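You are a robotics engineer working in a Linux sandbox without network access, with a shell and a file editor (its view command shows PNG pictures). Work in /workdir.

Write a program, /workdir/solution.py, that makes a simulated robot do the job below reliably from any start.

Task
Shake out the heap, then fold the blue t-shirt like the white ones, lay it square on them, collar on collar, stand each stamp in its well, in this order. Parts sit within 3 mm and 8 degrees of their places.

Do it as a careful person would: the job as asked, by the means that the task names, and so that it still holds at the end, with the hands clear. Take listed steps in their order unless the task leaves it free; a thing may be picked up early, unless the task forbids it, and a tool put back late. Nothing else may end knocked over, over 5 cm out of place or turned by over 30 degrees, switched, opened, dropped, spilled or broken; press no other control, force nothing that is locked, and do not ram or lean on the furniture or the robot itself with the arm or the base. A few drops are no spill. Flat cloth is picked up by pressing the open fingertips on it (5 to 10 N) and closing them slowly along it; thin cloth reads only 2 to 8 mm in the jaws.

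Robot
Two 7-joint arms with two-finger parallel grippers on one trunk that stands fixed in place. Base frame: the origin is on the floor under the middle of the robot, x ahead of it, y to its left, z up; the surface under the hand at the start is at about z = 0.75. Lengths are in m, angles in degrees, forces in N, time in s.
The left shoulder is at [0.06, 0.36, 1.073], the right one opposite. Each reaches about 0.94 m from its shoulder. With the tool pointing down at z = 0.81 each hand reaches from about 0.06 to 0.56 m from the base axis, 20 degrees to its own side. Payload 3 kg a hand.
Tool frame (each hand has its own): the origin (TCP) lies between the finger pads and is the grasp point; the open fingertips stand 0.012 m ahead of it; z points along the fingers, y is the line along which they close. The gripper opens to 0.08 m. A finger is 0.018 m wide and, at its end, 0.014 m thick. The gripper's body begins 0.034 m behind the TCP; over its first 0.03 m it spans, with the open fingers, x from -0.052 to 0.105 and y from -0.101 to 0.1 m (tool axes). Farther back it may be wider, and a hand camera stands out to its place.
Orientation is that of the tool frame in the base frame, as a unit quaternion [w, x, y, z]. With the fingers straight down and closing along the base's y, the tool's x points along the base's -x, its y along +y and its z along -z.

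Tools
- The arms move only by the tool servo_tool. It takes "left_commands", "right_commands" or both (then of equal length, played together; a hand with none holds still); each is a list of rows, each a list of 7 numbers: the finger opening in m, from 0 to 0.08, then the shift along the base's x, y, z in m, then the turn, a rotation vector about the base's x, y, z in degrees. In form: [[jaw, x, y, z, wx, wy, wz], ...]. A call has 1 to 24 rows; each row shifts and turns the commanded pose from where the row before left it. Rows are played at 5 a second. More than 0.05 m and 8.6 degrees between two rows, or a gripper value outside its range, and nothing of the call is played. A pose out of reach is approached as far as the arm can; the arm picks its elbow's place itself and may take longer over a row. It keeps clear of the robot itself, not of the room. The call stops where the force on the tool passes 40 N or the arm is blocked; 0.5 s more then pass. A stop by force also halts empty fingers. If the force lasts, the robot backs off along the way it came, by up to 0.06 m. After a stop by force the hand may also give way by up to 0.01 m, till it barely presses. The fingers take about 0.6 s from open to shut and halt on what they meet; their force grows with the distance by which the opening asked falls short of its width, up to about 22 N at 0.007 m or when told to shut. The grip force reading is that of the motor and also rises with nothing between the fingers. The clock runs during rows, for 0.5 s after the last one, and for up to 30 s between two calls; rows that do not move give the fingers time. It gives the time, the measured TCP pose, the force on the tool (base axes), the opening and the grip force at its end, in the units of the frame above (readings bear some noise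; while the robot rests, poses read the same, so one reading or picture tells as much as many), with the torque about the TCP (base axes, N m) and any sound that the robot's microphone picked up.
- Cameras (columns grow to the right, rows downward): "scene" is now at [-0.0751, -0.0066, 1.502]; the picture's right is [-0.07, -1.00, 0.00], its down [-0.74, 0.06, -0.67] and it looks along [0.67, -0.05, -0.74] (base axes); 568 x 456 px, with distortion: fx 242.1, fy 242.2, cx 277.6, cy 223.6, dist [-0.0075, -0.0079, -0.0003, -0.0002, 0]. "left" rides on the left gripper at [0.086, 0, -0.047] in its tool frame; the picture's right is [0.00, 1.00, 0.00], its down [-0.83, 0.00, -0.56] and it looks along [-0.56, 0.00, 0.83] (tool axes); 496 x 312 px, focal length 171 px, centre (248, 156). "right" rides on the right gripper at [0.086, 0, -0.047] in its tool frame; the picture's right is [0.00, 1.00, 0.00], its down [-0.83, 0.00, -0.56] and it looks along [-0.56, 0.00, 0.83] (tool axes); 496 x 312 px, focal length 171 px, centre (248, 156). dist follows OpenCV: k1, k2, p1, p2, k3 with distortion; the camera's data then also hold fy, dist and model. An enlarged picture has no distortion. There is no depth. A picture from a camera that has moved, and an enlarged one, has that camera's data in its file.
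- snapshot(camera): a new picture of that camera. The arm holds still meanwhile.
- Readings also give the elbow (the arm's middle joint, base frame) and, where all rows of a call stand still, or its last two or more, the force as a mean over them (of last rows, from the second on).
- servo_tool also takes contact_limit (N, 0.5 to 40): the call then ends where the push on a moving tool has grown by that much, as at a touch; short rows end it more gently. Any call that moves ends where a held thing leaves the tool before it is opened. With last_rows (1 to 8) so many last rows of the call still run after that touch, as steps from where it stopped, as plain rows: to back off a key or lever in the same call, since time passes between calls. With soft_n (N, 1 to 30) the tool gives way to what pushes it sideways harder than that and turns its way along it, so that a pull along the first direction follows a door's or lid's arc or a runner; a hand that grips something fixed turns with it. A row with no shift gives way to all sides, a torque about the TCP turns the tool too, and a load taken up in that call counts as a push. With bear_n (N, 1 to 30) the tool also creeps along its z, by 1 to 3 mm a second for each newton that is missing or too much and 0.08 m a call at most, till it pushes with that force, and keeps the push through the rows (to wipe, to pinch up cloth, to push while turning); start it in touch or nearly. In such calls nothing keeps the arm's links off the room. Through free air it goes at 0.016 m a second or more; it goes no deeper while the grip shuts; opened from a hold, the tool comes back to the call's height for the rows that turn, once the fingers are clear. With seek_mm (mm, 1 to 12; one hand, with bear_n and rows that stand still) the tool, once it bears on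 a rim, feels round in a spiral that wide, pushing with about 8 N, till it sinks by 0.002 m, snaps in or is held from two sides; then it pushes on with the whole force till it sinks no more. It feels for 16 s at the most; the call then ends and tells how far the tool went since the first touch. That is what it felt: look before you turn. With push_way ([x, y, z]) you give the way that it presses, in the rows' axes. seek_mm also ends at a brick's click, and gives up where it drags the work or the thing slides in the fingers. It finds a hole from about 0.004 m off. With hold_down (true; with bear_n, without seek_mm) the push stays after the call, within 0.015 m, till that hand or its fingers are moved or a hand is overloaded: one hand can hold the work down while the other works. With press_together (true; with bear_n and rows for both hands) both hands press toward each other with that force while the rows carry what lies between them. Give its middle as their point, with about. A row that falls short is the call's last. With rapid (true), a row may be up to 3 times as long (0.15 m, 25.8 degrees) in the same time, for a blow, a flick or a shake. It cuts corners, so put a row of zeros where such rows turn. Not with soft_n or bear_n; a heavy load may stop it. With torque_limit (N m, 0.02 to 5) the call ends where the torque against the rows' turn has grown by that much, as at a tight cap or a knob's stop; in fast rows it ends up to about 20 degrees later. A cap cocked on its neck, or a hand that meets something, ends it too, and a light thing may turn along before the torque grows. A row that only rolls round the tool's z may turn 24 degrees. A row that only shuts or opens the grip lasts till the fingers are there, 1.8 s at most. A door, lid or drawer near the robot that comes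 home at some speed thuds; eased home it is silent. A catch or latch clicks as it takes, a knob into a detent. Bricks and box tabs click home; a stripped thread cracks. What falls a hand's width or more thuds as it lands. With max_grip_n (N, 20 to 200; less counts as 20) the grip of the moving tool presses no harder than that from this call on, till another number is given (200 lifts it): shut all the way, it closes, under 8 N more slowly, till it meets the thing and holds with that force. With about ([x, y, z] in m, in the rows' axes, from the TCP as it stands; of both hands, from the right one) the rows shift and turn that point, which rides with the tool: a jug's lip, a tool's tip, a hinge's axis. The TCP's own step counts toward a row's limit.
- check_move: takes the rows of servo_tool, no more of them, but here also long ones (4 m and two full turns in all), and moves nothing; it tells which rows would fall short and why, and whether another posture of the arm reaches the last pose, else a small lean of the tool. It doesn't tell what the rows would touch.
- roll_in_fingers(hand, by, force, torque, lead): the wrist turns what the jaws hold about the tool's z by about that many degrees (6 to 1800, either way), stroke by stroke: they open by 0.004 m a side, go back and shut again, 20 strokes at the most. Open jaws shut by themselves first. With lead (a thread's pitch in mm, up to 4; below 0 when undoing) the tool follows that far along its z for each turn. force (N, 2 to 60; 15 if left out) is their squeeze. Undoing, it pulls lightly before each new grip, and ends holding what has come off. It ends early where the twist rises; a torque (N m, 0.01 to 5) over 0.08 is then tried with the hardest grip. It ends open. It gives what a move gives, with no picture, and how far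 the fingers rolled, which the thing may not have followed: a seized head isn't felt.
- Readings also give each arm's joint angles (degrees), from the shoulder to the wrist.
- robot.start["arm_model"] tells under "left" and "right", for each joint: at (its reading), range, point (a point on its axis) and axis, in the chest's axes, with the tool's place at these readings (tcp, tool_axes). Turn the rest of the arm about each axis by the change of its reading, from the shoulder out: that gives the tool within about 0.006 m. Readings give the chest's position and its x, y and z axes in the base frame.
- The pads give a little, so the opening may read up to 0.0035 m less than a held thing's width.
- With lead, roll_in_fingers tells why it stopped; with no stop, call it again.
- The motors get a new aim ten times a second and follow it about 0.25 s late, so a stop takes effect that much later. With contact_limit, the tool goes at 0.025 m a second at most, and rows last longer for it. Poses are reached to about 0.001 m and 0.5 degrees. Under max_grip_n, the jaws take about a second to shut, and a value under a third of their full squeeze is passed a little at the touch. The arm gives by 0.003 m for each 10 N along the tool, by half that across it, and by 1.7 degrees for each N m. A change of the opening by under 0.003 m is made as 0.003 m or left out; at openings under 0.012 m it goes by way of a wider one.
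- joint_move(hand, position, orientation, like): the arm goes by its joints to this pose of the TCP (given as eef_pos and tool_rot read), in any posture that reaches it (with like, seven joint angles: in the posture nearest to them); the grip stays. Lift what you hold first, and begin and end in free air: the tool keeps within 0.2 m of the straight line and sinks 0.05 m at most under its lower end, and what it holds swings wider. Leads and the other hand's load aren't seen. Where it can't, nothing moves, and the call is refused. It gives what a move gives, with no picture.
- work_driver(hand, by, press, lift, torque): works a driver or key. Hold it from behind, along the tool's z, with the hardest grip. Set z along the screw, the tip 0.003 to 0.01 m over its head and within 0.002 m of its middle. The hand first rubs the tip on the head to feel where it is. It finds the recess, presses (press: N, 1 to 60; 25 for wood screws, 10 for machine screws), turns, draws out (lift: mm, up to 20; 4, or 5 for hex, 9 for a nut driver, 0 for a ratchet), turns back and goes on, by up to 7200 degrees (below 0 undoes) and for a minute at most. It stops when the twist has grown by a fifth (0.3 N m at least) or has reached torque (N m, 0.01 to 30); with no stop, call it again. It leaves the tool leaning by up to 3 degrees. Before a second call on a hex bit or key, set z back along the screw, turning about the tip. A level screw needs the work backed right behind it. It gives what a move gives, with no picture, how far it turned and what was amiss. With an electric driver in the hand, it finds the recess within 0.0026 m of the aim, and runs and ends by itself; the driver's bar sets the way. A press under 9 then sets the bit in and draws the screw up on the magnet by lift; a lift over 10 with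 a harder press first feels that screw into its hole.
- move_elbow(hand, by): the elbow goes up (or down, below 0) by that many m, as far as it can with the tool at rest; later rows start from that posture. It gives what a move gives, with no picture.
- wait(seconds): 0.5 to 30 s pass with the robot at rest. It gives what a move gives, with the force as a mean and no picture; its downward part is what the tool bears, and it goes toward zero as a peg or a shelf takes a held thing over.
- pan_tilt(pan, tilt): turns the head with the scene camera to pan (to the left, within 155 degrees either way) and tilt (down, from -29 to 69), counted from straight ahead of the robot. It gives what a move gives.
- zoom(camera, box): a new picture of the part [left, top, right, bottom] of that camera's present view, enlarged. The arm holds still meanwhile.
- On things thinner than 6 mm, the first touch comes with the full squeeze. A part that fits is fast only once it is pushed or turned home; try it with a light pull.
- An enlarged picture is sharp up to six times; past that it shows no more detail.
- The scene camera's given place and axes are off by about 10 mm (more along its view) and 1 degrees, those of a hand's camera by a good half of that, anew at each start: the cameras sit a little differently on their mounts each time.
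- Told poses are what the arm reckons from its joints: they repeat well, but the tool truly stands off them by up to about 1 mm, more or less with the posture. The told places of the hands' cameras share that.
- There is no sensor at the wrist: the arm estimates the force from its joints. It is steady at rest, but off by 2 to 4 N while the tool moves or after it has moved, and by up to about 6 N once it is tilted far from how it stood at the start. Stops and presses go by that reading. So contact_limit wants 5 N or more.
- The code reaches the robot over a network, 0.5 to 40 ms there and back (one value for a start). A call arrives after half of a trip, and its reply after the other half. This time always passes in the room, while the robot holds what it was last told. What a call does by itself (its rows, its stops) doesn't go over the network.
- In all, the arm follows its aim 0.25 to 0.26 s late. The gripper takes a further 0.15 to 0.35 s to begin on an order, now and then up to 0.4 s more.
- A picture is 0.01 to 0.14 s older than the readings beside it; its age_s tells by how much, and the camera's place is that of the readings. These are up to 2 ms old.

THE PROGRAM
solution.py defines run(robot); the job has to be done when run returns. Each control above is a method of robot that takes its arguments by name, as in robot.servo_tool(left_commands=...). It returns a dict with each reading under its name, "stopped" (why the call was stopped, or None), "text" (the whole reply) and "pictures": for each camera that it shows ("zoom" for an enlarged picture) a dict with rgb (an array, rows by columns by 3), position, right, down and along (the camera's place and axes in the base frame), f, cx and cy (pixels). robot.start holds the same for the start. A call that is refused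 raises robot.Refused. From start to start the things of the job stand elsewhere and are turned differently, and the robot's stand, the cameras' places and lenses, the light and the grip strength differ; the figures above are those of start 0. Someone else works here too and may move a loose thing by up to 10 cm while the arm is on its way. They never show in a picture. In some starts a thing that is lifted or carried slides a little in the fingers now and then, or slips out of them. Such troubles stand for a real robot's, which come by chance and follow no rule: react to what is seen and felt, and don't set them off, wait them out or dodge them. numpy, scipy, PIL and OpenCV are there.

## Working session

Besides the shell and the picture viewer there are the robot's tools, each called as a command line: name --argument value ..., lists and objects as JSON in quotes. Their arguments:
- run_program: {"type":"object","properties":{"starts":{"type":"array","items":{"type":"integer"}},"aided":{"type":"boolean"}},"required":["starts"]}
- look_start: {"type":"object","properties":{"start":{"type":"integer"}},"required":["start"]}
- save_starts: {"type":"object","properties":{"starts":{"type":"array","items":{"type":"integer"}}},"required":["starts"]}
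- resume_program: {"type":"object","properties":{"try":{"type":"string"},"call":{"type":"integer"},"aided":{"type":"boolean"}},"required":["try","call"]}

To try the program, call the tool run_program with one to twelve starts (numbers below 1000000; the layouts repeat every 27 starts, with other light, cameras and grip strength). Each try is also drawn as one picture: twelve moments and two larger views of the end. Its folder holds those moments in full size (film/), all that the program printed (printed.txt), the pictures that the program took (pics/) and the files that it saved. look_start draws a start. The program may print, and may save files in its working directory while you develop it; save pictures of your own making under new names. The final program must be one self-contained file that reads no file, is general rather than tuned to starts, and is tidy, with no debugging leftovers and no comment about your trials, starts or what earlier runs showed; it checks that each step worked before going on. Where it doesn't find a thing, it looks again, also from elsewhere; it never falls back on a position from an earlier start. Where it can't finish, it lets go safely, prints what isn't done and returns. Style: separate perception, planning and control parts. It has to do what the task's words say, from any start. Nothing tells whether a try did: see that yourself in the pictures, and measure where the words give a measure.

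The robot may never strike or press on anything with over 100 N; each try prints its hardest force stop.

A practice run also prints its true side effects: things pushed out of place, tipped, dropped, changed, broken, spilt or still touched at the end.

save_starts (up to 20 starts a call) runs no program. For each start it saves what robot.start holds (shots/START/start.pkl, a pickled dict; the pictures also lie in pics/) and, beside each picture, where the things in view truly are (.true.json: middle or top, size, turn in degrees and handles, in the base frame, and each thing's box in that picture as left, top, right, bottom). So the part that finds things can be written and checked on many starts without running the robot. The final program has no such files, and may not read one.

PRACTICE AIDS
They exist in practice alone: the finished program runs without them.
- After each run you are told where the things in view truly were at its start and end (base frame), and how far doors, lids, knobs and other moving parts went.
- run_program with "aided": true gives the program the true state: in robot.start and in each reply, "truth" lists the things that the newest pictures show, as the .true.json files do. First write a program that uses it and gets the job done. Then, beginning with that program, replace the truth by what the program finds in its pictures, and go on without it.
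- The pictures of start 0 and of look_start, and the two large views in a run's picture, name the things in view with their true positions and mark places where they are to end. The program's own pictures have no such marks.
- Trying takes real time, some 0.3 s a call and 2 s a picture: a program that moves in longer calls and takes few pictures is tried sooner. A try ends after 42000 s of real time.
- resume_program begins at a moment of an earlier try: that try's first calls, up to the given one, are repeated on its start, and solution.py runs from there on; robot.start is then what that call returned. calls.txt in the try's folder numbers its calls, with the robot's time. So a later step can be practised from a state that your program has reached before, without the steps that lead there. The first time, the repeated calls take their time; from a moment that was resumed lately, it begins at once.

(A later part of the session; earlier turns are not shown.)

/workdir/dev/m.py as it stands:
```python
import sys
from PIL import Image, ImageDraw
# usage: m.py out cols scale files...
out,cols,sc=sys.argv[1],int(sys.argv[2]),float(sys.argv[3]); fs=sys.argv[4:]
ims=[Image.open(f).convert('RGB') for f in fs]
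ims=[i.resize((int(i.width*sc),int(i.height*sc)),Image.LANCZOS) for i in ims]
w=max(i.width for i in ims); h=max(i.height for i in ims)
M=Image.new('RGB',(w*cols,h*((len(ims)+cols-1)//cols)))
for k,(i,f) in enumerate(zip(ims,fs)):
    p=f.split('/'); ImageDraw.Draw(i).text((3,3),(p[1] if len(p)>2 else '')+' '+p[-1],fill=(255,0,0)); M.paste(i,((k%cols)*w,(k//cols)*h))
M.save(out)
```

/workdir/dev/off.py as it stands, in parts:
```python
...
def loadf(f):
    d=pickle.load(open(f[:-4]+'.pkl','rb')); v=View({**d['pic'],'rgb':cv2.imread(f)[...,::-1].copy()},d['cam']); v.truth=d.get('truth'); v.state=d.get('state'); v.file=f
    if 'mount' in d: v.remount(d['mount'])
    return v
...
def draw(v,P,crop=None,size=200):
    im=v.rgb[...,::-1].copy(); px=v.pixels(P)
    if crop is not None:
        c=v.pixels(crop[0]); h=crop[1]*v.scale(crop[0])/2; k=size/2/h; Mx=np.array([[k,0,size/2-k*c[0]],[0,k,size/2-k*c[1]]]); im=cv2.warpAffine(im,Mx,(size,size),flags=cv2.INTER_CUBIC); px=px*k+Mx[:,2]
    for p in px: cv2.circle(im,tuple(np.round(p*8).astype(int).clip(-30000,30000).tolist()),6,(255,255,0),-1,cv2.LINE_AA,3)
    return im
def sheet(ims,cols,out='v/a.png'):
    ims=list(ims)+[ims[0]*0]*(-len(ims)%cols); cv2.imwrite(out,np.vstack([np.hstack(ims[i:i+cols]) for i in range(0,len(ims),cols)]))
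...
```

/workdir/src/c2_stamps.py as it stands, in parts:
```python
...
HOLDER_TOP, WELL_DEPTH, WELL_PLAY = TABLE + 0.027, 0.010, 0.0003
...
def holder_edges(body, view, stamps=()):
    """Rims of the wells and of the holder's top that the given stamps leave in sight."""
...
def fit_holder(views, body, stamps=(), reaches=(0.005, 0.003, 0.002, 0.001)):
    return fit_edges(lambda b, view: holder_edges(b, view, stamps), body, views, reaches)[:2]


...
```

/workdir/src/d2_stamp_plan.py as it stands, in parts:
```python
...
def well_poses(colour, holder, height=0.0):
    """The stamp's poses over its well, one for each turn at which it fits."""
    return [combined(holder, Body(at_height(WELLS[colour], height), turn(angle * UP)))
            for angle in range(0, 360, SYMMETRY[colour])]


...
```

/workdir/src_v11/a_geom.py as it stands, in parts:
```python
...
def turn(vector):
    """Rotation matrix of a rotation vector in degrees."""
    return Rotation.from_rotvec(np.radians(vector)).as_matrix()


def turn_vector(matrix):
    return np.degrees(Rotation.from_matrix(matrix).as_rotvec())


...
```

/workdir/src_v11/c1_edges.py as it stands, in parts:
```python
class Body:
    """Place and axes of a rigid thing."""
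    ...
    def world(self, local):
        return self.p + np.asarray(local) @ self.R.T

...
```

```bash
cd /workdir; R=runs/028_start205; python dev/m.py v/a.png 4 0.8 $R/p095_take.png $R/p096_in_hand.png $R/p097_insert.png $R/p098_in_hand.png $R/p099_insert.png $R/p100_in_hand.png $R/p101_insert.png $R/p102_in_hand.png; cut -c1-200 $R/log.txt | grep -n "" | sed -n '/267\/408/,/304\/473/p' | cut -c1-150; cat src/c2_stamps.py | cut -c1-190
```

```text
106:267/408   take yellow grasp [-0. 18.  0.] put [32. 15. -4.] [0.687 0.424 0.815]
107:269/411     over 0.96 [ 0.3 -0.2  0.5]
108:275/419     carried 0.839 0.0196 22.1
109:275/419     in hand 0.88 [ 0.02 -0.14  0.6 ] [0.8 0.1 0.7]
110:275/420     holder 0.77 [ 3.09 -0.36  1.02] [ 1.2 -0.4 -0.1]
111:277/424     in hand 0.89 [-0.21  0.29 -0.2 ] [-0.3 -0.2  0.7]
112:277/424     holder 0.83 [ 3.15 -0.72  1.28] [ 0.9  0.4 -0.1]
113:281/431    !! 2 7 0.001 stopped in row 6 (left hand): the force on the tool changed by as much as was as left joints allow a turn about the tool's
114:281/431     depth 1.5 [ 1.7 -1.1  3.7]
115:282/434     in hand 0.89 [-0.33  0.02  0.16] [-0.1 -0.3 -0.2]
116:282/434     holder 0.8 [ 3.   -0.35  0.63] [ 0.4  0.7 -0. ]
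117:286/441    !! 1 7 0.001 stopped in row 6 (left hand): the force on the tool changed by as much as was as left joints allow a turn about the tool's
118:286/441     depth 0.8 [-1.4 -0.7  0.6]
119:287/443     in hand 0.89 [-0.26  0.02 -0.33] [ 0.1 -0.6  0. ]
120:287/444     holder 0.85 [ 2.79 -0.41  0.64] [0.1 1.1 0. ]
121:290/449    !! 1 7 0.001 stopped in row 6 (left hand): the force on the tool changed by as much as was as left joints allow a turn about the tool's
122:290/449     depth -0.0 [0.  0.6 0.1]
123:291/451     in hand 0.88 [ 0.01 -0.24 -0.03] [ 0.1 -0.4 -0.6]
124:291/452     holder 0.83 [ 3.07 -0.15  0.52] [-0.   1.3  0. ]
125:294/457    !! 1 7 0.001 stopped in row 4 (left hand): the force on the tool changed by as much as was as left joints allow a turn about the tool's
126:294/457     depth 0.1 [-0.6 -2.5  0.9]
127:304/473   holder [0.6608 0.3913 0.7766] [  -0.7   -7.9 -179.6] 0.95
def ring(count, along, across=None, phase=0.0):
    return direction(phase + np.arange(count) * 360 / count).T * [along, across or along]


def blunt_triangle(side, tip):
    half = (2 * side - tip) * np.tan(np.pi / 6)
    return np.array([direction(a) * tip + direction(a + 90) * s * half for a in (0, 120, 240) for s in (-1, 1)])


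def stamp_outline(colour, z, grow=0.0):
    flat = {"red": lambda: ring(24, 0.0180 + grow),
            "green": lambda: ring(4, (0.0155 + grow) * 2 ** 0.5, phase=45),
            "orange": lambda: blunt_triangle(0.0127 + grow, 0.0229 + grow),
            "purple": lambda: ring(6, (0.0170 + grow) / np.cos(np.pi / 6), phase=30),
            "yellow": lambda: ring(28, 0.0130 + grow, 0.0220 + grow)}[colour]()
    return np.c_[flat, np.full(len(flat), z)]


WELLS = {"red": (0.0252, 0.056), "green": (0.0252, 0.0), "orange": (0.0207, -0.056),
         "purple": (-0.0257, 0.029), "yellow": (-0.0257, -0.029)}
SYMMETRY = {"red": 15, "green": 90, "orange": 120, "purple": 60, "yellow": 180}
SOLE, WOOD_TOP, SOLE_INSET = 0.002, 0.016, 0.0016
HEAD = np.array([0.0, 0.0, 0.041])
KNOB = np.array([[0.0075, WOOD_TOP], [0.0067, 0.030], [0.0103, 0.037], [0.0105, 0.0443], [0.009, 0.0473], [0.004, 0.051]])
STAMP_BALLS = np.array([[0, 0, 0.009, 0.023], [0, 0, 0.036, 0.016]])
HOLDER_TOP, WELL_DEPTH, WELL_PLAY = TABLE + 0.027, 0.010, 0.0003
KNOB_JAW, STAMP_GRIP = 0.036, 28


def on_floor(places):
    """The places of a table of marks as points with z = 0."""
    return np.c_[list(places.values()), np.zeros(len(places))]


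def hidden_by(balls, points, camera):
    """Whether any ball lies between each point and the camera."""
    ways = camera - points
    ways /= np.linalg.norm(ways, axis=1, keepdims=True)
    offsets = balls[None, :, :3] - points[:, None]
    along = np.maximum(np.sum(offsets * ways[:, None], axis=-1), 0)
    return (np.linalg.norm(offsets - along[..., None] * ways[:, None], axis=-1) < balls[:, 3]).any(axis=1)


def stamp_balls(stamps):
    return np.vstack([np.zeros((1, 4))] + [np.c_[s.world(STAMP_BALLS[:, :3]), STAMP_BALLS[:, 3]] for s in stamps])


def knob_rings(profile):
    return np.vstack([np.c_[ring(36, radius), np.full(36, z)] for radius, z in profile])


def silhouette(points, body, view):
    """Those of a convex part's points that make its outline in a view, and their pixels."""
    pixels = view.pixels(body.world(points)).astype(np.float32)
    hull = cv2.convexHull(pixels, returnPoints=False)[:, 0]
    return points[hull], pixels[hull]


def stamp_parts(colour):
    """The convex parts of a stamp from its foot upward: sole, wooden block, stem and head."""
    sole, wood = (np.vstack([stamp_outline(colour, z, grow) for z in heights])
                  for grow, heights in ((-SOLE_INSET, (0.0, SOLE)), (0.0, (SOLE, WOOD_TOP))))
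    return sole, wood, knob_rings(KNOB[:2]), knob_rings(KNOB[1:])


PARTS = {colour: stamp_parts(colour) for colour in WELLS}


def stamp_edges(colour, body, view, holder):
    """The visible edges of a stamp: points and directions in its own axes."""
    def uncovered(points, *covers):
        pixels = view.pixels(body.world(points))
        return np.array([all(cv2.pointPolygonTest(cover, tuple(pixel), True) < -0.0006 * view.scale(body.p)
                             for _, cover in covers) for pixel in pixels], bool)

    camera = body.local(view.position)
    sole, block, stem, head = (silhouette(part, body, view) for part in PARTS[colour])
    corners = stamp_outline(colour, 0.0)
    facing = np.sum((camera - corners) * np.cross(np.roll(corners, -1, axis=0) - corners, UP), axis=1) > 0
    rim, along, side = outline_points(corners, 0.003)
    parts = [(rim[seen] + z * UP, along[seen]) for z, seen in
             ((WOOD_TOP, facing[side] | (camera[2] > WOOD_TOP)), (SOLE, facing[side]))]
    posts = corners[facing != np.roll(facing, 1)]
    parts += [(posts + z * UP, np.tile(UP, (len(posts), 1))) for z in np.linspace(SOLE, WOOD_TOP, 6)[1:-1]]
    if camera[2] < 0:
        parts.append(outline_points(stamp_outline(colour, 0.0, -SOLE_INSET), 0.004)[:2])
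    wood, wood_ways = map(np.vstack, zip(*parts))
    sunk = np.all(np.abs(holder.local(body.world(wood)) + 0.01 * UP) < [0.054, 0.086, 0.011], axis=1)
    seen = ~sunk & (uncovered(wood, stem, head) | (camera[2] < WOOD_TOP))
    edges = [(wood[seen], wood_ways[seen])]
    in_front = [block] if camera[2] < WOOD_TOP else []
    for part, other in ((head, stem), (stem, head)):
        points, ways, _ = outline_points(part[0], 0.002)
        seen = uncovered(points, other, *in_front)
        edges.append((points[seen], ways[seen]))
    return map(np.vstack, zip(*edges))


def colour_agreement(colour, body, views, masks):
    """How well the coloured parts of a stamp in this pose cover the masks, in square centimetres."""
    total = 0.0
    for view, mask in zip(views, masks):
        canvas = np.zeros(mask.shape, np.uint8)
        layers = list(zip(PARTS[colour], (1, 0, 1, 1)))
        for part, coloured in layers if body.local(view.position)[2] > WOOD_TOP / 2 else layers[::-1]:
            corners = np.round(16 * silhouette(part, body, view)[1].clip(-2000, 2000)).astype(np.int32)
            cv2.fillConvexPoly(canvas, corners, coloured, shift=4)
        total += (2 * np.count_nonzero(canvas & mask) - np.count_nonzero(canvas)) * (100 / view.scale(body.p)) ** 2
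    return total / len(views)


def edge_agreement(colour, body, views, holder):
    scores = []
    for view in views:
        local, ways = stamp_edges(colour, body, view, holder)
        offsets = np.linspace(-1, 1, 5) * 0.0012 * view.scale(body.p)
        scores.append(edge_profiles(view, body.world(local), ways @ body.R.T, offsets)[2].max(axis=1).mean())
    return np.mean(scores)


def find_knobs(colour, views, near, radius):
    """Likely places of a stamp's head within a radius, best first."""
    masks = [knob_mask(view, colour) for view in views]
    spots = []
    for view, mask in zip(views, masks):
        depth = cv2.distanceTransform(mask, cv2.DIST_L2, 5) / view.scale(near)
        peaks = np.argwhere((depth > 0.004) & (depth < 0.02) & (depth == ndimage.maximum_filter(depth, 7)))
        spots += [view.on_level(peaks[:60, ::-1], z) for z in TABLE + np.arange(0.008, 0.085, 0.0015)]
    spots = np.vstack(spots)
    spots = spots[np.linalg.norm(spots[:, :2] - near[:2], axis=1) < radius]
    if not len(spots):
        return []
    scores = np.zeros(len(spots))
    for view, mask in zip(views, masks):
        sight = spots - view.position
        across = np.cross(sight, view.axes[:, 0])
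        axes = np.stack([across, np.cross(sight, across)], axis=1)
        axes /= np.linalg.norm(axes, axis=-1, keepdims=True)
        around = lambda image, r: sample(image.astype(np.float32), view.pixels(spots[:, None] + ring(16, r) @ axes)).mean(axis=1)
        score = (around(mask, 0.005) + around(mask, 0.009)) / 2 - around(mask, 0.0135) - around(blue_mask(view), 0.02)
        scores += np.where(view.clear(view.pixels(spots)), score, 0.2) / len(views)
    found = []
    while scores.max() > 0.3 and len(found) < 3:
        found.append(spots[scores.argmax()])
        scores[np.linalg.norm(spots - found[-1], axis=1) < 0.02] = 0
    return found


def about_head(head, R):
    return Body(head - R @ HEAD, R)


def climb(score, body, tipping):
    """Shifts a stamp, and tips it if allowed, for as long as its score rises."""
    best = score(body)
    for step in (2.0, 2.0, 2.0, 1.0, 1.0, 0.5, 0.5):
        for change in np.diag([0.001, 0.001, 0.002, 4.0, 4.0, 0.0])[:5 if tipping else 3] * step:
            for way in (change, -change):
                moved = about_head(body.world(HEAD) + way[:3], body.R @ turn(way[3:]))
                if (value := score(moved)) > best:
                    body, best = moved, value
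                    break
    return body


def fit_stamp(colour, views, heads, holder):
    """The pose of the stamp whose head is near one of the given places, and the share of its edges that match."""
    masks = [knob_mask(view, colour) for view in views]
    cover = lambda body: colour_agreement(colour, body, views, masks)
    tipped = [about_head(head, turn(tilt * at_height(way, 0))) for head in heads
              for tilt, count in ((20, 8), (45, 10), (75, 12), (102, 18)) for way in ring(count, 1.0)]
    tipped = [body for body in tipped if TABLE - 0.015 < lowest(colour, body) < HOLDER_TOP + 0.01]
    starts = [climb(cover, max((about_head(head, np.eye(3)) for head in heads), key=cover), False)]
    starts += [climb(cover, body, True) for body in sorted(tipped, key=cover)[-3:]]
    results = []
    for start in starts:
        turned = [Body(start.p, start.R @ turn(angle * UP)) for angle in np.arange(0, SYMMETRY[colour], 7.5)]
        start = max(turned, key=lambda body: edge_agreement(colour, body, views, holder))
        body, share = refit_stamp(colour, views, start, holder, (0.003, 0.003, 0.002, 0.001))
        results.append((body, share * (TABLE - 0.004 < lowest(colour, body) < HOLDER_TOP + 0.006)))
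    return max(results, key=lambda result: result[1])


def lowest(colour, body):
    return body.world(np.vstack(PARTS[colour]))[:, 2].min()


def refit_stamp(colour, views, body, holder, reaches=(0.003, 0.002, 0.001)):
    return fit_edges(lambda b, view: stamp_edges(colour, b, view, holder), body, views, reaches)[:2]


def spot_holder(view, seated=()):
    """The holder's rough pose from the pattern of its dark wells and of the knobs that stand in it."""
    value = view.hsv[..., 2]
    dark = value < 0.55 * ndimage.maximum_filter(value, int(0.06 * view.f / (view.position[2] - TABLE)) | 1)
    marks = [middle for middle, outline in blobs(view, dark, HOLDER_TOP, 0.0005, 0.0015)
             if np.ptp(outline, axis=0).max() < 0.056]
    for colour in seated:
        marks += [middle for middle, _ in blobs(view, knob_mask(view, colour), TABLE + 0.048, 0.0002, 0.001)]
    wells, marks = np.array(list(WELLS.values())), np.array(marks)
    best, least = None, 0.0048 if not seated else 0.006
    for first, second in permutations(marks, 2):
        for pair in (wells[[0, 2]], wells[[0, 4]], wells[[3, 2]]):
            if abs(np.linalg.norm(first - second) / np.linalg.norm(pair[0] - pair[1]) - 1) < 0.12:
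                angle, shift = flat_fit(pair, [first, second])
                holder = Body(at_height(shift, HOLDER_TOP), turn(angle * UP))
                gaps = np.linalg.norm(holder.world(on_floor(WELLS))[:, None, :2] - marks, axis=-1).min(axis=1)
                if np.minimum(gaps, 0.012).mean() < least:
                    best, least = holder, np.minimum(gaps, 0.012).mean()
    return best


def holder_edges(body, view, stamps=()):
    """Rims of the wells and of the holder's top that the given stamps leave in sight."""
    outlines = [stamp_outline(colour, 0.0, WELL_PLAY) + at_height(place, 0) for colour, place in WELLS.items()]
    outlines.append(np.c_[ring(4, 0.054 * 2 ** 0.5, 0.086 * 2 ** 0.5, 45), np.zeros(4)])
    local, ways = (np.vstack(part) for part in zip(*[outline_points(outline, 0.004)[:2] for outline in outlines]))
    seen = ~hidden_by(stamp_balls(stamps), body.world(local), view.position) & view.clear(view.pixels(body.world(local)))
    return local[seen], ways[seen]


def fit_holder(views, body, stamps=(), reaches=(0.005, 0.003, 0.002, 0.001)):
    return fit_edges(lambda b, view: holder_edges(b, view, stamps), body, views, reaches)[:2]


def sight_holder(view):
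    """The holder and the pixels of its wells, from a camera whose place along its view is not known yet."""
    best, most = None, 0.7
    for shift in np.linspace(-0.03, 0.03, 9):
        if (rough := spot_holder(view.remount(np.r_[shift * UP, np.zeros(3)]))) is not None:
            holder, share = fit_holder([view], rough)
            if share > most:
                best, most = (holder, view.pixels(holder.world(on_floor(WELLS)))), share
    return best


def calibrate(marks, body, height, sightings):
    """The camera's mount and the pose of a body at about the given height that agree with all
    (view, pixels of the body's marks) pairs, and the miss in pixels that is left."""
    spread = np.array([0.006] * 3 + [0.6] * 3)

    def misses(x):
        moved = body.moved(x[:6])
        return np.concatenate([(view.remount(x[6:]).pixels(moved.world(marks)) - pixels).ravel() for view, pixels in sightings]
                              + [0.3 * x[6:] / spread, [1500 * (moved.p[2] - height)]])

    x = least_squares(misses, np.zeros(12), x_scale=np.tile(spread, 2), loss="soft_l1", f_scale=0.7).x
    return x[6:], body.moved(x[:6]), np.sqrt(np.mean(misses(x) ** 2))
```

View /workdir/v/a.png

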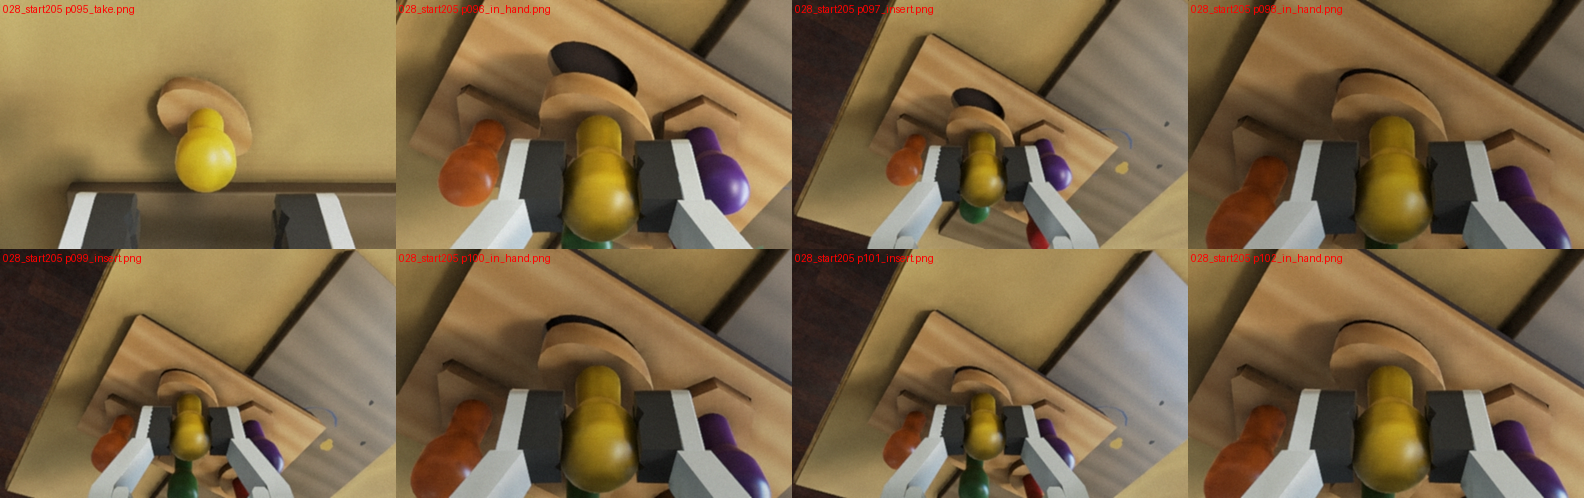

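```bash
cd /workdir; cat dev/off.py; cat src/c1_edges.py; grep -h "    holder 0\|    holder 1\|depth" runs/028_start*/log.txt | awk '{$1="";print}' | cut -c1-70 | grep -B1 depth | grep -v "^--" | paste - - | awk '{print}' | cut -c1-120 | head -90
```

```text
import pickle,glob,sys,os,re
os.chdir('/workdir')
for f in sorted(glob.glob('src/[a-d]*.py')): exec(compile(open(f).read(),f,'exec'))
RUNS=[f'runs/005_start{i}' for i in (14,9,2,15,16,21,0,17,22,7,10,23)]
def load(run,tag,k=0):
    f=sorted(glob.glob(f'{run}/p[0-9][0-9][0-9]_{tag}.png'))[k]; return loadf(f)
def loadf(f):
    d=pickle.load(open(f[:-4]+'.pkl','rb')); v=View({**d['pic'],'rgb':cv2.imread(f)[...,::-1].copy()},d['cam']); v.truth=d.get('truth'); v.state=d.get('state'); v.file=f
    if 'mount' in d: v.remount(d['mount'])
    return v
np.set_printoptions(precision=4,suppress=True,linewidth=200)
NAME={'red':'round stamp','green':'square stamp','orange':'triangular stamp','purple':'hexagonal stamp','yellow':'oval stamp'}
def draw(v,P,crop=None,size=200):
    im=v.rgb[...,::-1].copy(); px=v.pixels(P)
    if crop is not None:
        c=v.pixels(crop[0]); h=crop[1]*v.scale(crop[0])/2; k=size/2/h; Mx=np.array([[k,0,size/2-k*c[0]],[0,k,size/2-k*c[1]]]); im=cv2.warpAffine(im,Mx,(size,size),flags=cv2.INTER_CUBIC); px=px*k+Mx[:,2]
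    for p in px: cv2.circle(im,tuple(np.round(p*8).astype(int).clip(-30000,30000).tolist()),6,(255,255,0),-1,cv2.LINE_AA,3)
    return im
def sheet(ims,cols,out='v/a.png'):
    ims=list(ims)+[ims[0]*0]*(-len(ims)%cols); cv2.imwrite(out,np.vstack([np.hstack(ims[i:i+cols]) for i in range(0,len(ims),cols)]))
LOG=print
def topdown(v,c,half,size=300,z=0.755):
    g=np.linspace(half,-half,size); P=np.stack(np.broadcast_arrays(c[0]+g[:,None],c[1]+g[None],z),-1); k=size/2/half
    im=(sample(v.rgb,v.pixels(P))*v.clear(v.pixels(P))[...,None]).astype(np.uint8)[...,::-1].copy()
    return im,lambda p:(int(round((half-p[1]+c[1])*k)),int(round((half-p[0]+c[0])*k)))

SHIRT_SIDE = np.array([[0.0, 0.16], [0.275, 0.152], [0.25, 0.2], [0.33, 0.236], [0.39, 0.16], [0.425, 0.06]])
SHIRT = np.vstack([SHIRT_SIDE, [[0.41, 0.0]], SHIRT_SIDE[::-1] * [1, -1]])
class Body:
    """Place and axes of a rigid thing."""

    def __init__(self, p, R):
        self.p, self.R = np.array(p, float), R

    def world(self, local):
        return self.p + np.asarray(local) @ self.R.T

    def local(self, world):
        return (world - self.p) @ self.R

    def moved(self, change):
        return Body(self.p + change[:3], turn(change[3:]) @ self.R)

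    @property
    def tilt(self):
        return float(np.degrees(np.arccos(np.clip(self.R[2, 2], -1, 1))))


def outline_points(corners, spacing):
    """Points along a closed outline, its direction there and the side that each lies on."""
    sides = np.roll(corners, -1, axis=0) - corners
    lengths = np.linalg.norm(sides, axis=1)
    counts = np.maximum(1, np.round(lengths / spacing).astype(int))
    side = np.repeat(np.arange(len(corners)), counts)
    share = np.concatenate([(np.arange(n) + 0.5) / n for n in counts])
    return corners[side] + sides[side] * share[:, None], (sides / lengths[:, None])[side], side


def edge_profiles(view, points, tangents, offsets):
    """Pixels and normals of model edges, and the picture's contrast (0 to 1) at offsets along each normal."""
    pixels = view.pixels(points)
    along = view.pixels(points + 1e-4 * tangents) - pixels
    along /= np.maximum(np.linalg.norm(along, axis=1, keepdims=True), 1e-12)
    normals = along[:, ::-1] * [1, -1]
    spots = pixels[:, None] + normals[:, None] * offsets[:, None]
    slopes = sum(sample(slope, spots + shift * along[:, None]) * normals[:, None, i:i + 1]
                 for i, slope in enumerate(view.slopes) for shift in (-2, 0, 2)) / 3
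    contrast = np.linalg.norm(slopes, axis=-1)
    return pixels, normals, contrast / (contrast + 2.0)


def match_edges(view, body, local, tangents, reach):
    """For each model edge point the picture's nearest clear edge: its pixel, normal and weight."""
    offsets = np.linspace(-1, 1, 25) * max(reach * view.scale(body.p), 2.0)
    pixels, normals, contrast = edge_profiles(view, body.world(local), tangents @ body.R.T, offsets)
    inner = contrast[:, 1:-1]
    peaks = inner * (inner >= contrast[:, :-2]) * (inner > contrast[:, 2:])
    best = np.argmax(peaks * (1 - 0.4 * (offsets[1:-1] / offsets[-1]) ** 2), axis=1)
    rows = np.arange(len(best))
    before, peak, after = (contrast[rows, best + i] for i in range(3))
    fine = np.clip((before - after) / np.minimum(2 * (before - 2 * peak + after), -1e-6), -0.5, 0.5)
    found = pixels + normals * (offsets[best + 1] + fine * (offsets[1] - offsets[0]))[:, None]
    return found, normals, np.clip((peaks[rows, best] - 0.25) / 0.3, 0, 1) * view.clear(pixels)


def fit_edges(edges, body, views, reaches, mount=None):
    """Moves a body till the edges that edges(body, view) gives lie on the pictures' edges.

    With mount, the views' camera mount is fitted too. Returns the body, the share of matched edges and the mount."""
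    for reach in reaches:
        matches = []
        for view in views:
            local, tangents = edges(body, view)
            matches.append((view, local, *match_edges(view, body, local, tangents, reach)))

        def misses(x):
            moved = body.moved(x[:6])
            if mount is not None:
                for view in views:
                    view.remount(x[6:])
            return [np.sum((view.pixels(moved.world(local)) - found) * normals, axis=1) / view.scale(body.p)
                    for view, local, found, normals, _ in matches]

        weights = np.concatenate([match[4] for match in matches])
        start = np.zeros(6) if mount is None else np.r_[np.zeros(6), mount]
        spread = np.r_[[0.01] * 3, [15.0] * 3, [0.03] * 3, [3.0] * 3][:len(start)]
        x = least_squares(lambda x: np.r_[np.concatenate(misses(x)) * weights / (0.2 * reach), x / spread],
                          start, x_scale=spread, loss="cauchy", max_nfev=12).x
        share = np.mean(weights * (np.abs(np.concatenate(misses(x))) < 0.0007))
        body, mount = body.moved(x[:6]), None if mount is None else x[6:]
    return body, share, mount
 holder 0.76 [-0.23 0.33 0.33] [ 0. 0.1 -0. ]	 depth 8.5 [ 1.2 1.4 -0.6]
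 holder 0.97 [ 0.05 -0.39 0.24] [ 0.2 -0.1 -0.2]	 depth 9.3 [1.2 1.1 0.6]
 holder 0.89 [0.19 0.13 0.08] [ 0.2 0.1 -0.1]	 depth 8.9 [-1. 0.6 0.8]
 holder 0.83 [1.55 0. 0.12] [ 0.2 0.8 -0.3]	 depth 2.1 [-1.4 0.7 -0.4]
 holder 0.86 [ 1.28 -0.24 0.12] [ 0.1 0.8 -0.3]	 depth 2.5 [-0.8 -0.5 -1.5]
 holder 0.8 [ 2.03 -0.17 0.46] [-0. 1. -0.1]	 depth 1.1 [-0.8 1.9 0.5]
 holder 0.84 [ 1.51 -0.35 0. ] [ 0.1 0.8 -0.3]	 depth 2.0 [-2. 0.2 1. ]
 holder 0.98 [ 0.24 0.24 -0.24] [-0.3 0.2 0. ]	 depth 9.2 [-0.3 0.9 0.7]
 holder 0.86 [ 0.53 -0.42 -0.6 ] [-0.3 0. -0.1]	 depth 8.6 [1.1 0.8 0. ]
 holder 0.96 [ 0.28 0.3 -0.31] [ 0.1 0.1 -0. ]	 depth 8.5 [0.3 1.9 0. ]
 holder 0.94 [-0.35 0.5 -0.06] [-0.4 0.2 -0. ]	 depth 9.3 [0.9 3. 0.8]
 holder 0.88 [-0.32 -0.11 -0.96] [-0.2 -0.2 -0.1]	 depth 9.4 [0.1 2.2 1.7]
 holder 0.91 [-0.15 0.18 -0.12] [ 0.1 0.2 -0. ]	 depth 9.0 [0.6 1.6 1.6]
 holder 0.93 [ 0.65 0.88 -0.61] [-0.3 1. -0.1]	 depth 8.7 [ 1.2 -0.2 1.2]
 holder 0.84 [ 0.13 -0.48 0.48] [ 0.1 0.2 -0.1]	 depth 8.3 [ 0.1 0.6 -0.3]
 holder 0.9 [-0.41 -0.4 0.08] [ 0. -0.3 -0.1]	 depth 9.2 [0. 0.7 0.6]
 holder 0.99 [-0.16 -0.09 -0.03] [ 0.1 -0.2 -0.1]	 depth 8.2 [ 0.1 0. -1.1]
 holder 0.91 [-0.08 0.29 -0.5 ] [-0.1 0.3 -0. ]	 depth 9.4 [ 1.1 0.4 -0.6]
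 holder 0.88 [-0.15 0.16 -0.3 ] [-0.1 0.5 0.1]	 depth 8.8 [ 0.8 -0.3 -0.8]
 holder 0.77 [ 0.2 -0.02 -0.09] [ 0.1 -0.4 -0.2]	 depth 8.4 [-0.2 1. 1. ]
 holder 0.72 [ 0.15 0.78 -1.07] [-0.2 0.2 -0.1]	 depth 2.9 [-0.7 0.3 1.4]
 holder 0.75 [ 1.84 0.7 -0.57] [-0.1 1. -0.2]	 depth 0.6 [-0.1 0.9 0.9]
 holder 0.81 [ 0.1 0.62 -0.95] [-0.2 0.3 -0. ]	 depth 2.1 [0.2 1.5 2.4]
 holder 0.71 [ 0.2 0.6 -1.09] [-0.3 0.4 0. ]	 depth 8.9 [0.3 1. 0.6]
 holder 0.87 [0.1 0.17 0.06] [ 0. -0.7 -0. ]	 depth 9.3 [1. 0.2 2.6]
 holder 0.99 [ 0.28 -0.53 -0.17] [ 0. -0.6 -0. ]	 depth 2.3 [-0.1 0.1 1.5]
 holder 0.99 [ 0.5 -0.51 -0.22] [ 0.1 -0.5 -0. ]	 depth 8.9 [-0.1 0.3 -0.2]
 holder 0.61 [3.04 2.62 2.76] [-2.2 -1.7 2.7]	 depth 3.6 [-0.5 -0.6 0.4]
 holder 0.61 [3.18 2.74 2.54] [-2.2 -1.6 2.9]	 depth 3.3 [0.1 1.9 2.2]
 holder 0.6 [3.01 2.62 2.93] [-2.2 -1.5 2.7]	 depth 3.4 [ 0.4 -0.2 0.5]
 holder 0.61 [2.3 0.57 1.33] [-2.3 -0.6 2.8]	 depth 1.5 [0.4 0.6 2.6]
 holder 0.94 [ 0.52 -0.06 0.33] [-0.1 0.3 -0.2]	 depth 9.3 [-0.6 0.7 -0.5]
 holder 0.84 [ 0.36 -1.04 -0.93] [-0.1 0.1 -0. ]	 depth 8.4 [-0.3 2.2 -0.1]
 holder 0.95 [ 0.86 -0.45 -0.35] [-0.2 0.3 -0. ]	 depth 9.2 [-1.1 0.6 -0.5]
 holder 0.93 [ 0.48 0.49 -0.05] [-0.6 0.6 0. ]	 depth 2.5 [0.4 1.3 0.9]
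 holder 0.94 [ 0.39 0.26 -0.21] [-0.5 0.7 -0.1]	 depth 8.9 [-0.4 1.4 -0.2]
 holder 0.94 [ 0.7 0.46 -0.78] [-0.5 0.4 -0.1]	 depth 9.2 [-0.3 0.6 0.2]
 holder 0.94 [ 0.82 0.31 -0.24] [-0.1 0.2 -0. ]	 depth 9.0 [-1. 0.4 0.8]
 holder 0.99 [ 0.65 0.39 -0.04] [-0.1 0.1 0.1]	 depth 8.3 [ 0.2 -1.2 1.6]
 holder 0.94 [-0.08 -0.26 -0.26] [0.2 0. 0. ]	 depth 8.2 [-1.1 -0.3 2. ]
 holder 0.95 [ 0.75 0.45 -0.19] [ 0.2 0. -0.1]	 depth 8.8 [-0.6 0.1 2. ]
 holder 0.81 [ 0.26 0.14 -0.63] [ 0.1 -0.3 0. ]	 depth 9.0 [ 0.3 -0.8 1.5]
 holder 0.83 [ 3.15 -0.72 1.28] [ 0.9 0.4 -0.1]	 depth 1.5 [ 1.7 -1.1 3.7]
 holder 0.8 [ 3. -0.35 0.63] [ 0.4 0.7 -0. ]	 depth 0.8 [-1.4 -0.7 0.6]
 holder 0.85 [ 2.79 -0.41 0.64] [0.1 1.1 0. ]	 depth -0.0 [0. 0.6 0.1]
 holder 0.83 [ 3.07 -0.15 0.52] [-0. 1.3 0. ]	 depth 0.1 [-0.6 -2.5 0.9]
 holder 0.78 [ 3.7 -0.54 1.14] [ 1.1 -0.1 -0.2]	 depth 1.7 [2.2 1.2 0.5]
 holder 0.8 [ 3.82 -0.4 1.2 ] [ 1.2 -0.2 -0.2]	 depth 1.9 [ 0.4 -0.4 0.9]
 holder 0.79 [ 3.2 -0.25 0.79] [ 0.8 0.1 -0.1]	 depth 1.4 [-1.1 -2.4 3.3]
 holder 0.8 [ 3.72 -0.61 1.36] [ 1.2 -0.1 -0.1]	 depth 1.9 [-2.4 -1.4 0.2]
 holder 0.8 [ 3.45 -0.57 1.3 ] [ 1.2 -0.2 -0.2]	 depth 1.6 [-0.1 -1.7 3. ]
 holder 0.83 [ 3.44 -0.8 1.55] [ 1.3 -0.1 -0.2]	 depth 1.7 [0.4 0.2 1.1]
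 holder 0.77 [ 3.34 -0.53 1.4 ] [ 1.1 -0.1 -0.2]	 depth 1.7 [ 0.1 -0.7 1. ]
 holder 0.82 [ 3.6 -0.79 2.04] [ 1.6 -0.1 -0.3]	 depth 2.4 [-1.4 -0.5 0.2]
 holder 0.82 [ 3.14 -0.2 1.4 ] [ 1.3 -0.1 -0.2]	 depth 2.1 [-2.1 1. -1.5]
 holder 0.81 [ 3.17 -0.09 1.02] [ 0.9 0.1 -0. ]	 depth 1.6 [-0.4 -0.4 1.9]
 holder 0.81 [ 3.58 -0.14 0.99] [ 1. 0.1 -0.2]	 depth 1.3 [ 0.1 -0.7 2.4]
 holder 0.82 [ 3.12 -0.52 1.2 ] [ 1.1 -0.2 -0.1]	 depth 1.8 [-0.8 -0.4 1.5]
 holder 0.84 [ 0.43 0.4 -0.12] [-0.1 0. -0. ]	 depth 9.7 [1.8 0. 1.5]
 holder 0.92 [0.44 0.23 0.14] [-0. -0.3 -0. ]	 depth 8.9 [1.8 0.4 1.1]
 holder 0.93 [ 0.48 -0.21 0.23] [ 0. 0.3 -0.1]	 depth 8.5 [0.5 0. 1.2]
 holder 0.9 [-0. 0.21 -0.52] [-0. -0.4 0.1]	 depth 9.2 [ 3. -0.1 1.7]
 holder 0.95 [ 0.15 -0.21 -0.36] [-0.2 0.3 0.1]	 depth 2.5 [1.5 0.1 0.9]
 holder 0.94 [ 0.35 -0.23 -0.15] [-0.1 0.2 0.1]	 depth 8.9 [1.2 0.6 1.7]
 holder 0.68 [ 0.29 -0.21 -0.46] [-0.1 -0.1 -0.1]	 depth 9.0 [ 0.2 -0.1 1.7]
 holder 0.87 [ 0.49 -0.54 -0.4 ] [-0. -0. -0.1]	 depth 8.8 [-1.4 -0.2 1.1]
 holder 0.84 [ 0.66 -0.5 0.21] [ 0.2 0. -0. ]	 depth 8.5 [ 0.4 0.3 -0.1]
 holder 0.76 [-0.24 0. 0.1 ] [ 0.1 -0.9 -0. ]	 depth 8.9 [-0.2 0.1 1.1]
 holder 0.87 [-0.26 -0.14 -0.59] [-0.2 0.3 -0. ]	 depth 9.0 [-0.5 -0.5 0.9]
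 holder 0.87 [ 0.81 -0.05 0.3 ] [ 0. -0. -0.2]	 depth 2.5 [ 1.6 -2. 2. ]
 holder 0.86 [0.81 0.03 0.16] [ 0. -0.1 -0.2]	 depth 8.2 [ 1.5 -1.2 1.7]
 holder 0.82 [0.66 0.31 0.04] [-0.2 0. -0.1]	 depth 9.2 [ 1. -2.5 0.8]
 holder 0.89 [ 0.61 -0.43 -0.27] [ 0.2 0.2 -0.3]	 depth 9.2 [ 1.9 -0.2 1.8]
 holder 0.97 [ 1.1 0.02 -0.25] [0.1 0.2 0. ]	 depth 1.9 [ 1.2 -1.2 1. ]
 holder 0.97 [ 1.06 -0.15 -0.33] [ 0.1 0.2 -0. ]	 depth 8.7 [ 0.1 -0.4 0.8]
 holder 0.83 [-0.65 0.29 -0.24] [-0.2 -0.8 -0.2]	 depth 9.2 [ 1.2 -0.5 -1.1]
 holder 0.6 [ 0.37 -0.22 0.32] [0.1 0.5 0. ]	 depth 3.0 [-2.4 0.5 -0.5]
 holder 0.64 [ 0.69 -0.08 0.46] [ 0.1 0.5 -0. ]	 depth 8.5 [ 0.2 0.6 -1.1]
 holder 0.82 [ 0.28 -0.07 -0.12] [-0. 0.4 -0.1]	 depth 8.3 [-2.5 -1.1 -1.7]
 holder 0.98 [-0.44 -0.14 0.48] [ 0.2 -0.9 -0.1]	 depth 9.2 [ 1.1 0.1 -1.5]
 holder 0.84 [ 0.52 -0.09 0.73] [ 0. 0.9 -0. ]	 depth 9.3 [-0.3 -0.2 -1.9]
 holder 0.96 [ 0.76 -0.44 -0.09] [0.1 0.6 0. ]	 depth 1.9 [-0.2 -0.3 -2.2]
 holder 0.94 [ 0.61 -0.08 0.03] [-0. 0.6 0. ]	 depth 1.9 [ 1. -0.7 -2.9]
 holder 0.94 [ 0.41 -0.31 0.32] [0.1 0.6 0. ]	 depth 1.0 [-0.7 -0.3 -1. ]
 holder 0.95 [ 0.82 -0.14 0.33] [-0. 0.6 0.1]	 depth 8.9 [-1.6 0. -1.6]
 holder 0.95 [0. 0.87 0.11] [-0.1 -0.1 0. ]	 depth 8.6 [ 0.4 -0.5 -0.1]
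 holder 0.99 [-0.13 0.52 0.01] [ 0.1 -0.1 0. ]	 depth 3.3 [ 0.9 -0.3 -1.8]
 holder 1.0 [-0.27 0.01 -0.04] [ 0.1 -0. -0.2]	 depth 8.9 [ 1.1 0.7 -0.4]
 holder 0.93 [-0.3 0.68 0.24] [ 0.1 0.5 -0.2]	 depth 9.0 [0.2 0.6 0.1]
 holder 0.94 [-0.05 0.18 0.06] [ 0.2 -0.3 -0.1]	 depth 9.3 [1. 0.8 0. ]
```

```bash
cd /workdir; cat > /tmp/a.py <<'E'
exec(open('dev/off.py').read())
R='runs/028_start205/'
H=Body([0.6609,0.3915,0.7766],turn(np.array([-0.8,-8.,-179.6])))
ims=[]
for f in ('p097_insert.png','p099_insert.png'):
    v=loadf(R+f)
    st=[well_poses(c,H,-WELL_DEPTH)[0] for c in ('red','green','orange','purple')]+[well_poses('yellow',H,0.02 if '97' in f else 0.003)[0]]
    h,s=fit_holder([v],H,st); print(s,(h.p-H.p)*1000,turn_vector(h.R@H.R.T),v.position,v.rgb.shape)
    for b in (H,h):
        ims.append(draw(v,b.world(holder_edges(b,v,st)[0]),(H.p+[0.02,0.02,0],0.2),700))
sheet(ims,2)
E
python /tmp/a.py
```

```text
0.7958222147975849 [ 3.0982 -0.3471  1.0664] [ 1.1969 -0.4373 -0.0917] [0.7511 0.4682 0.9053] (312, 496, 3)
0.852807474214029 [ 3.1535 -0.7123  1.2868] [ 0.9064  0.3525 -0.078 ] [0.751  0.4679 0.8883] (312, 496, 3)
```

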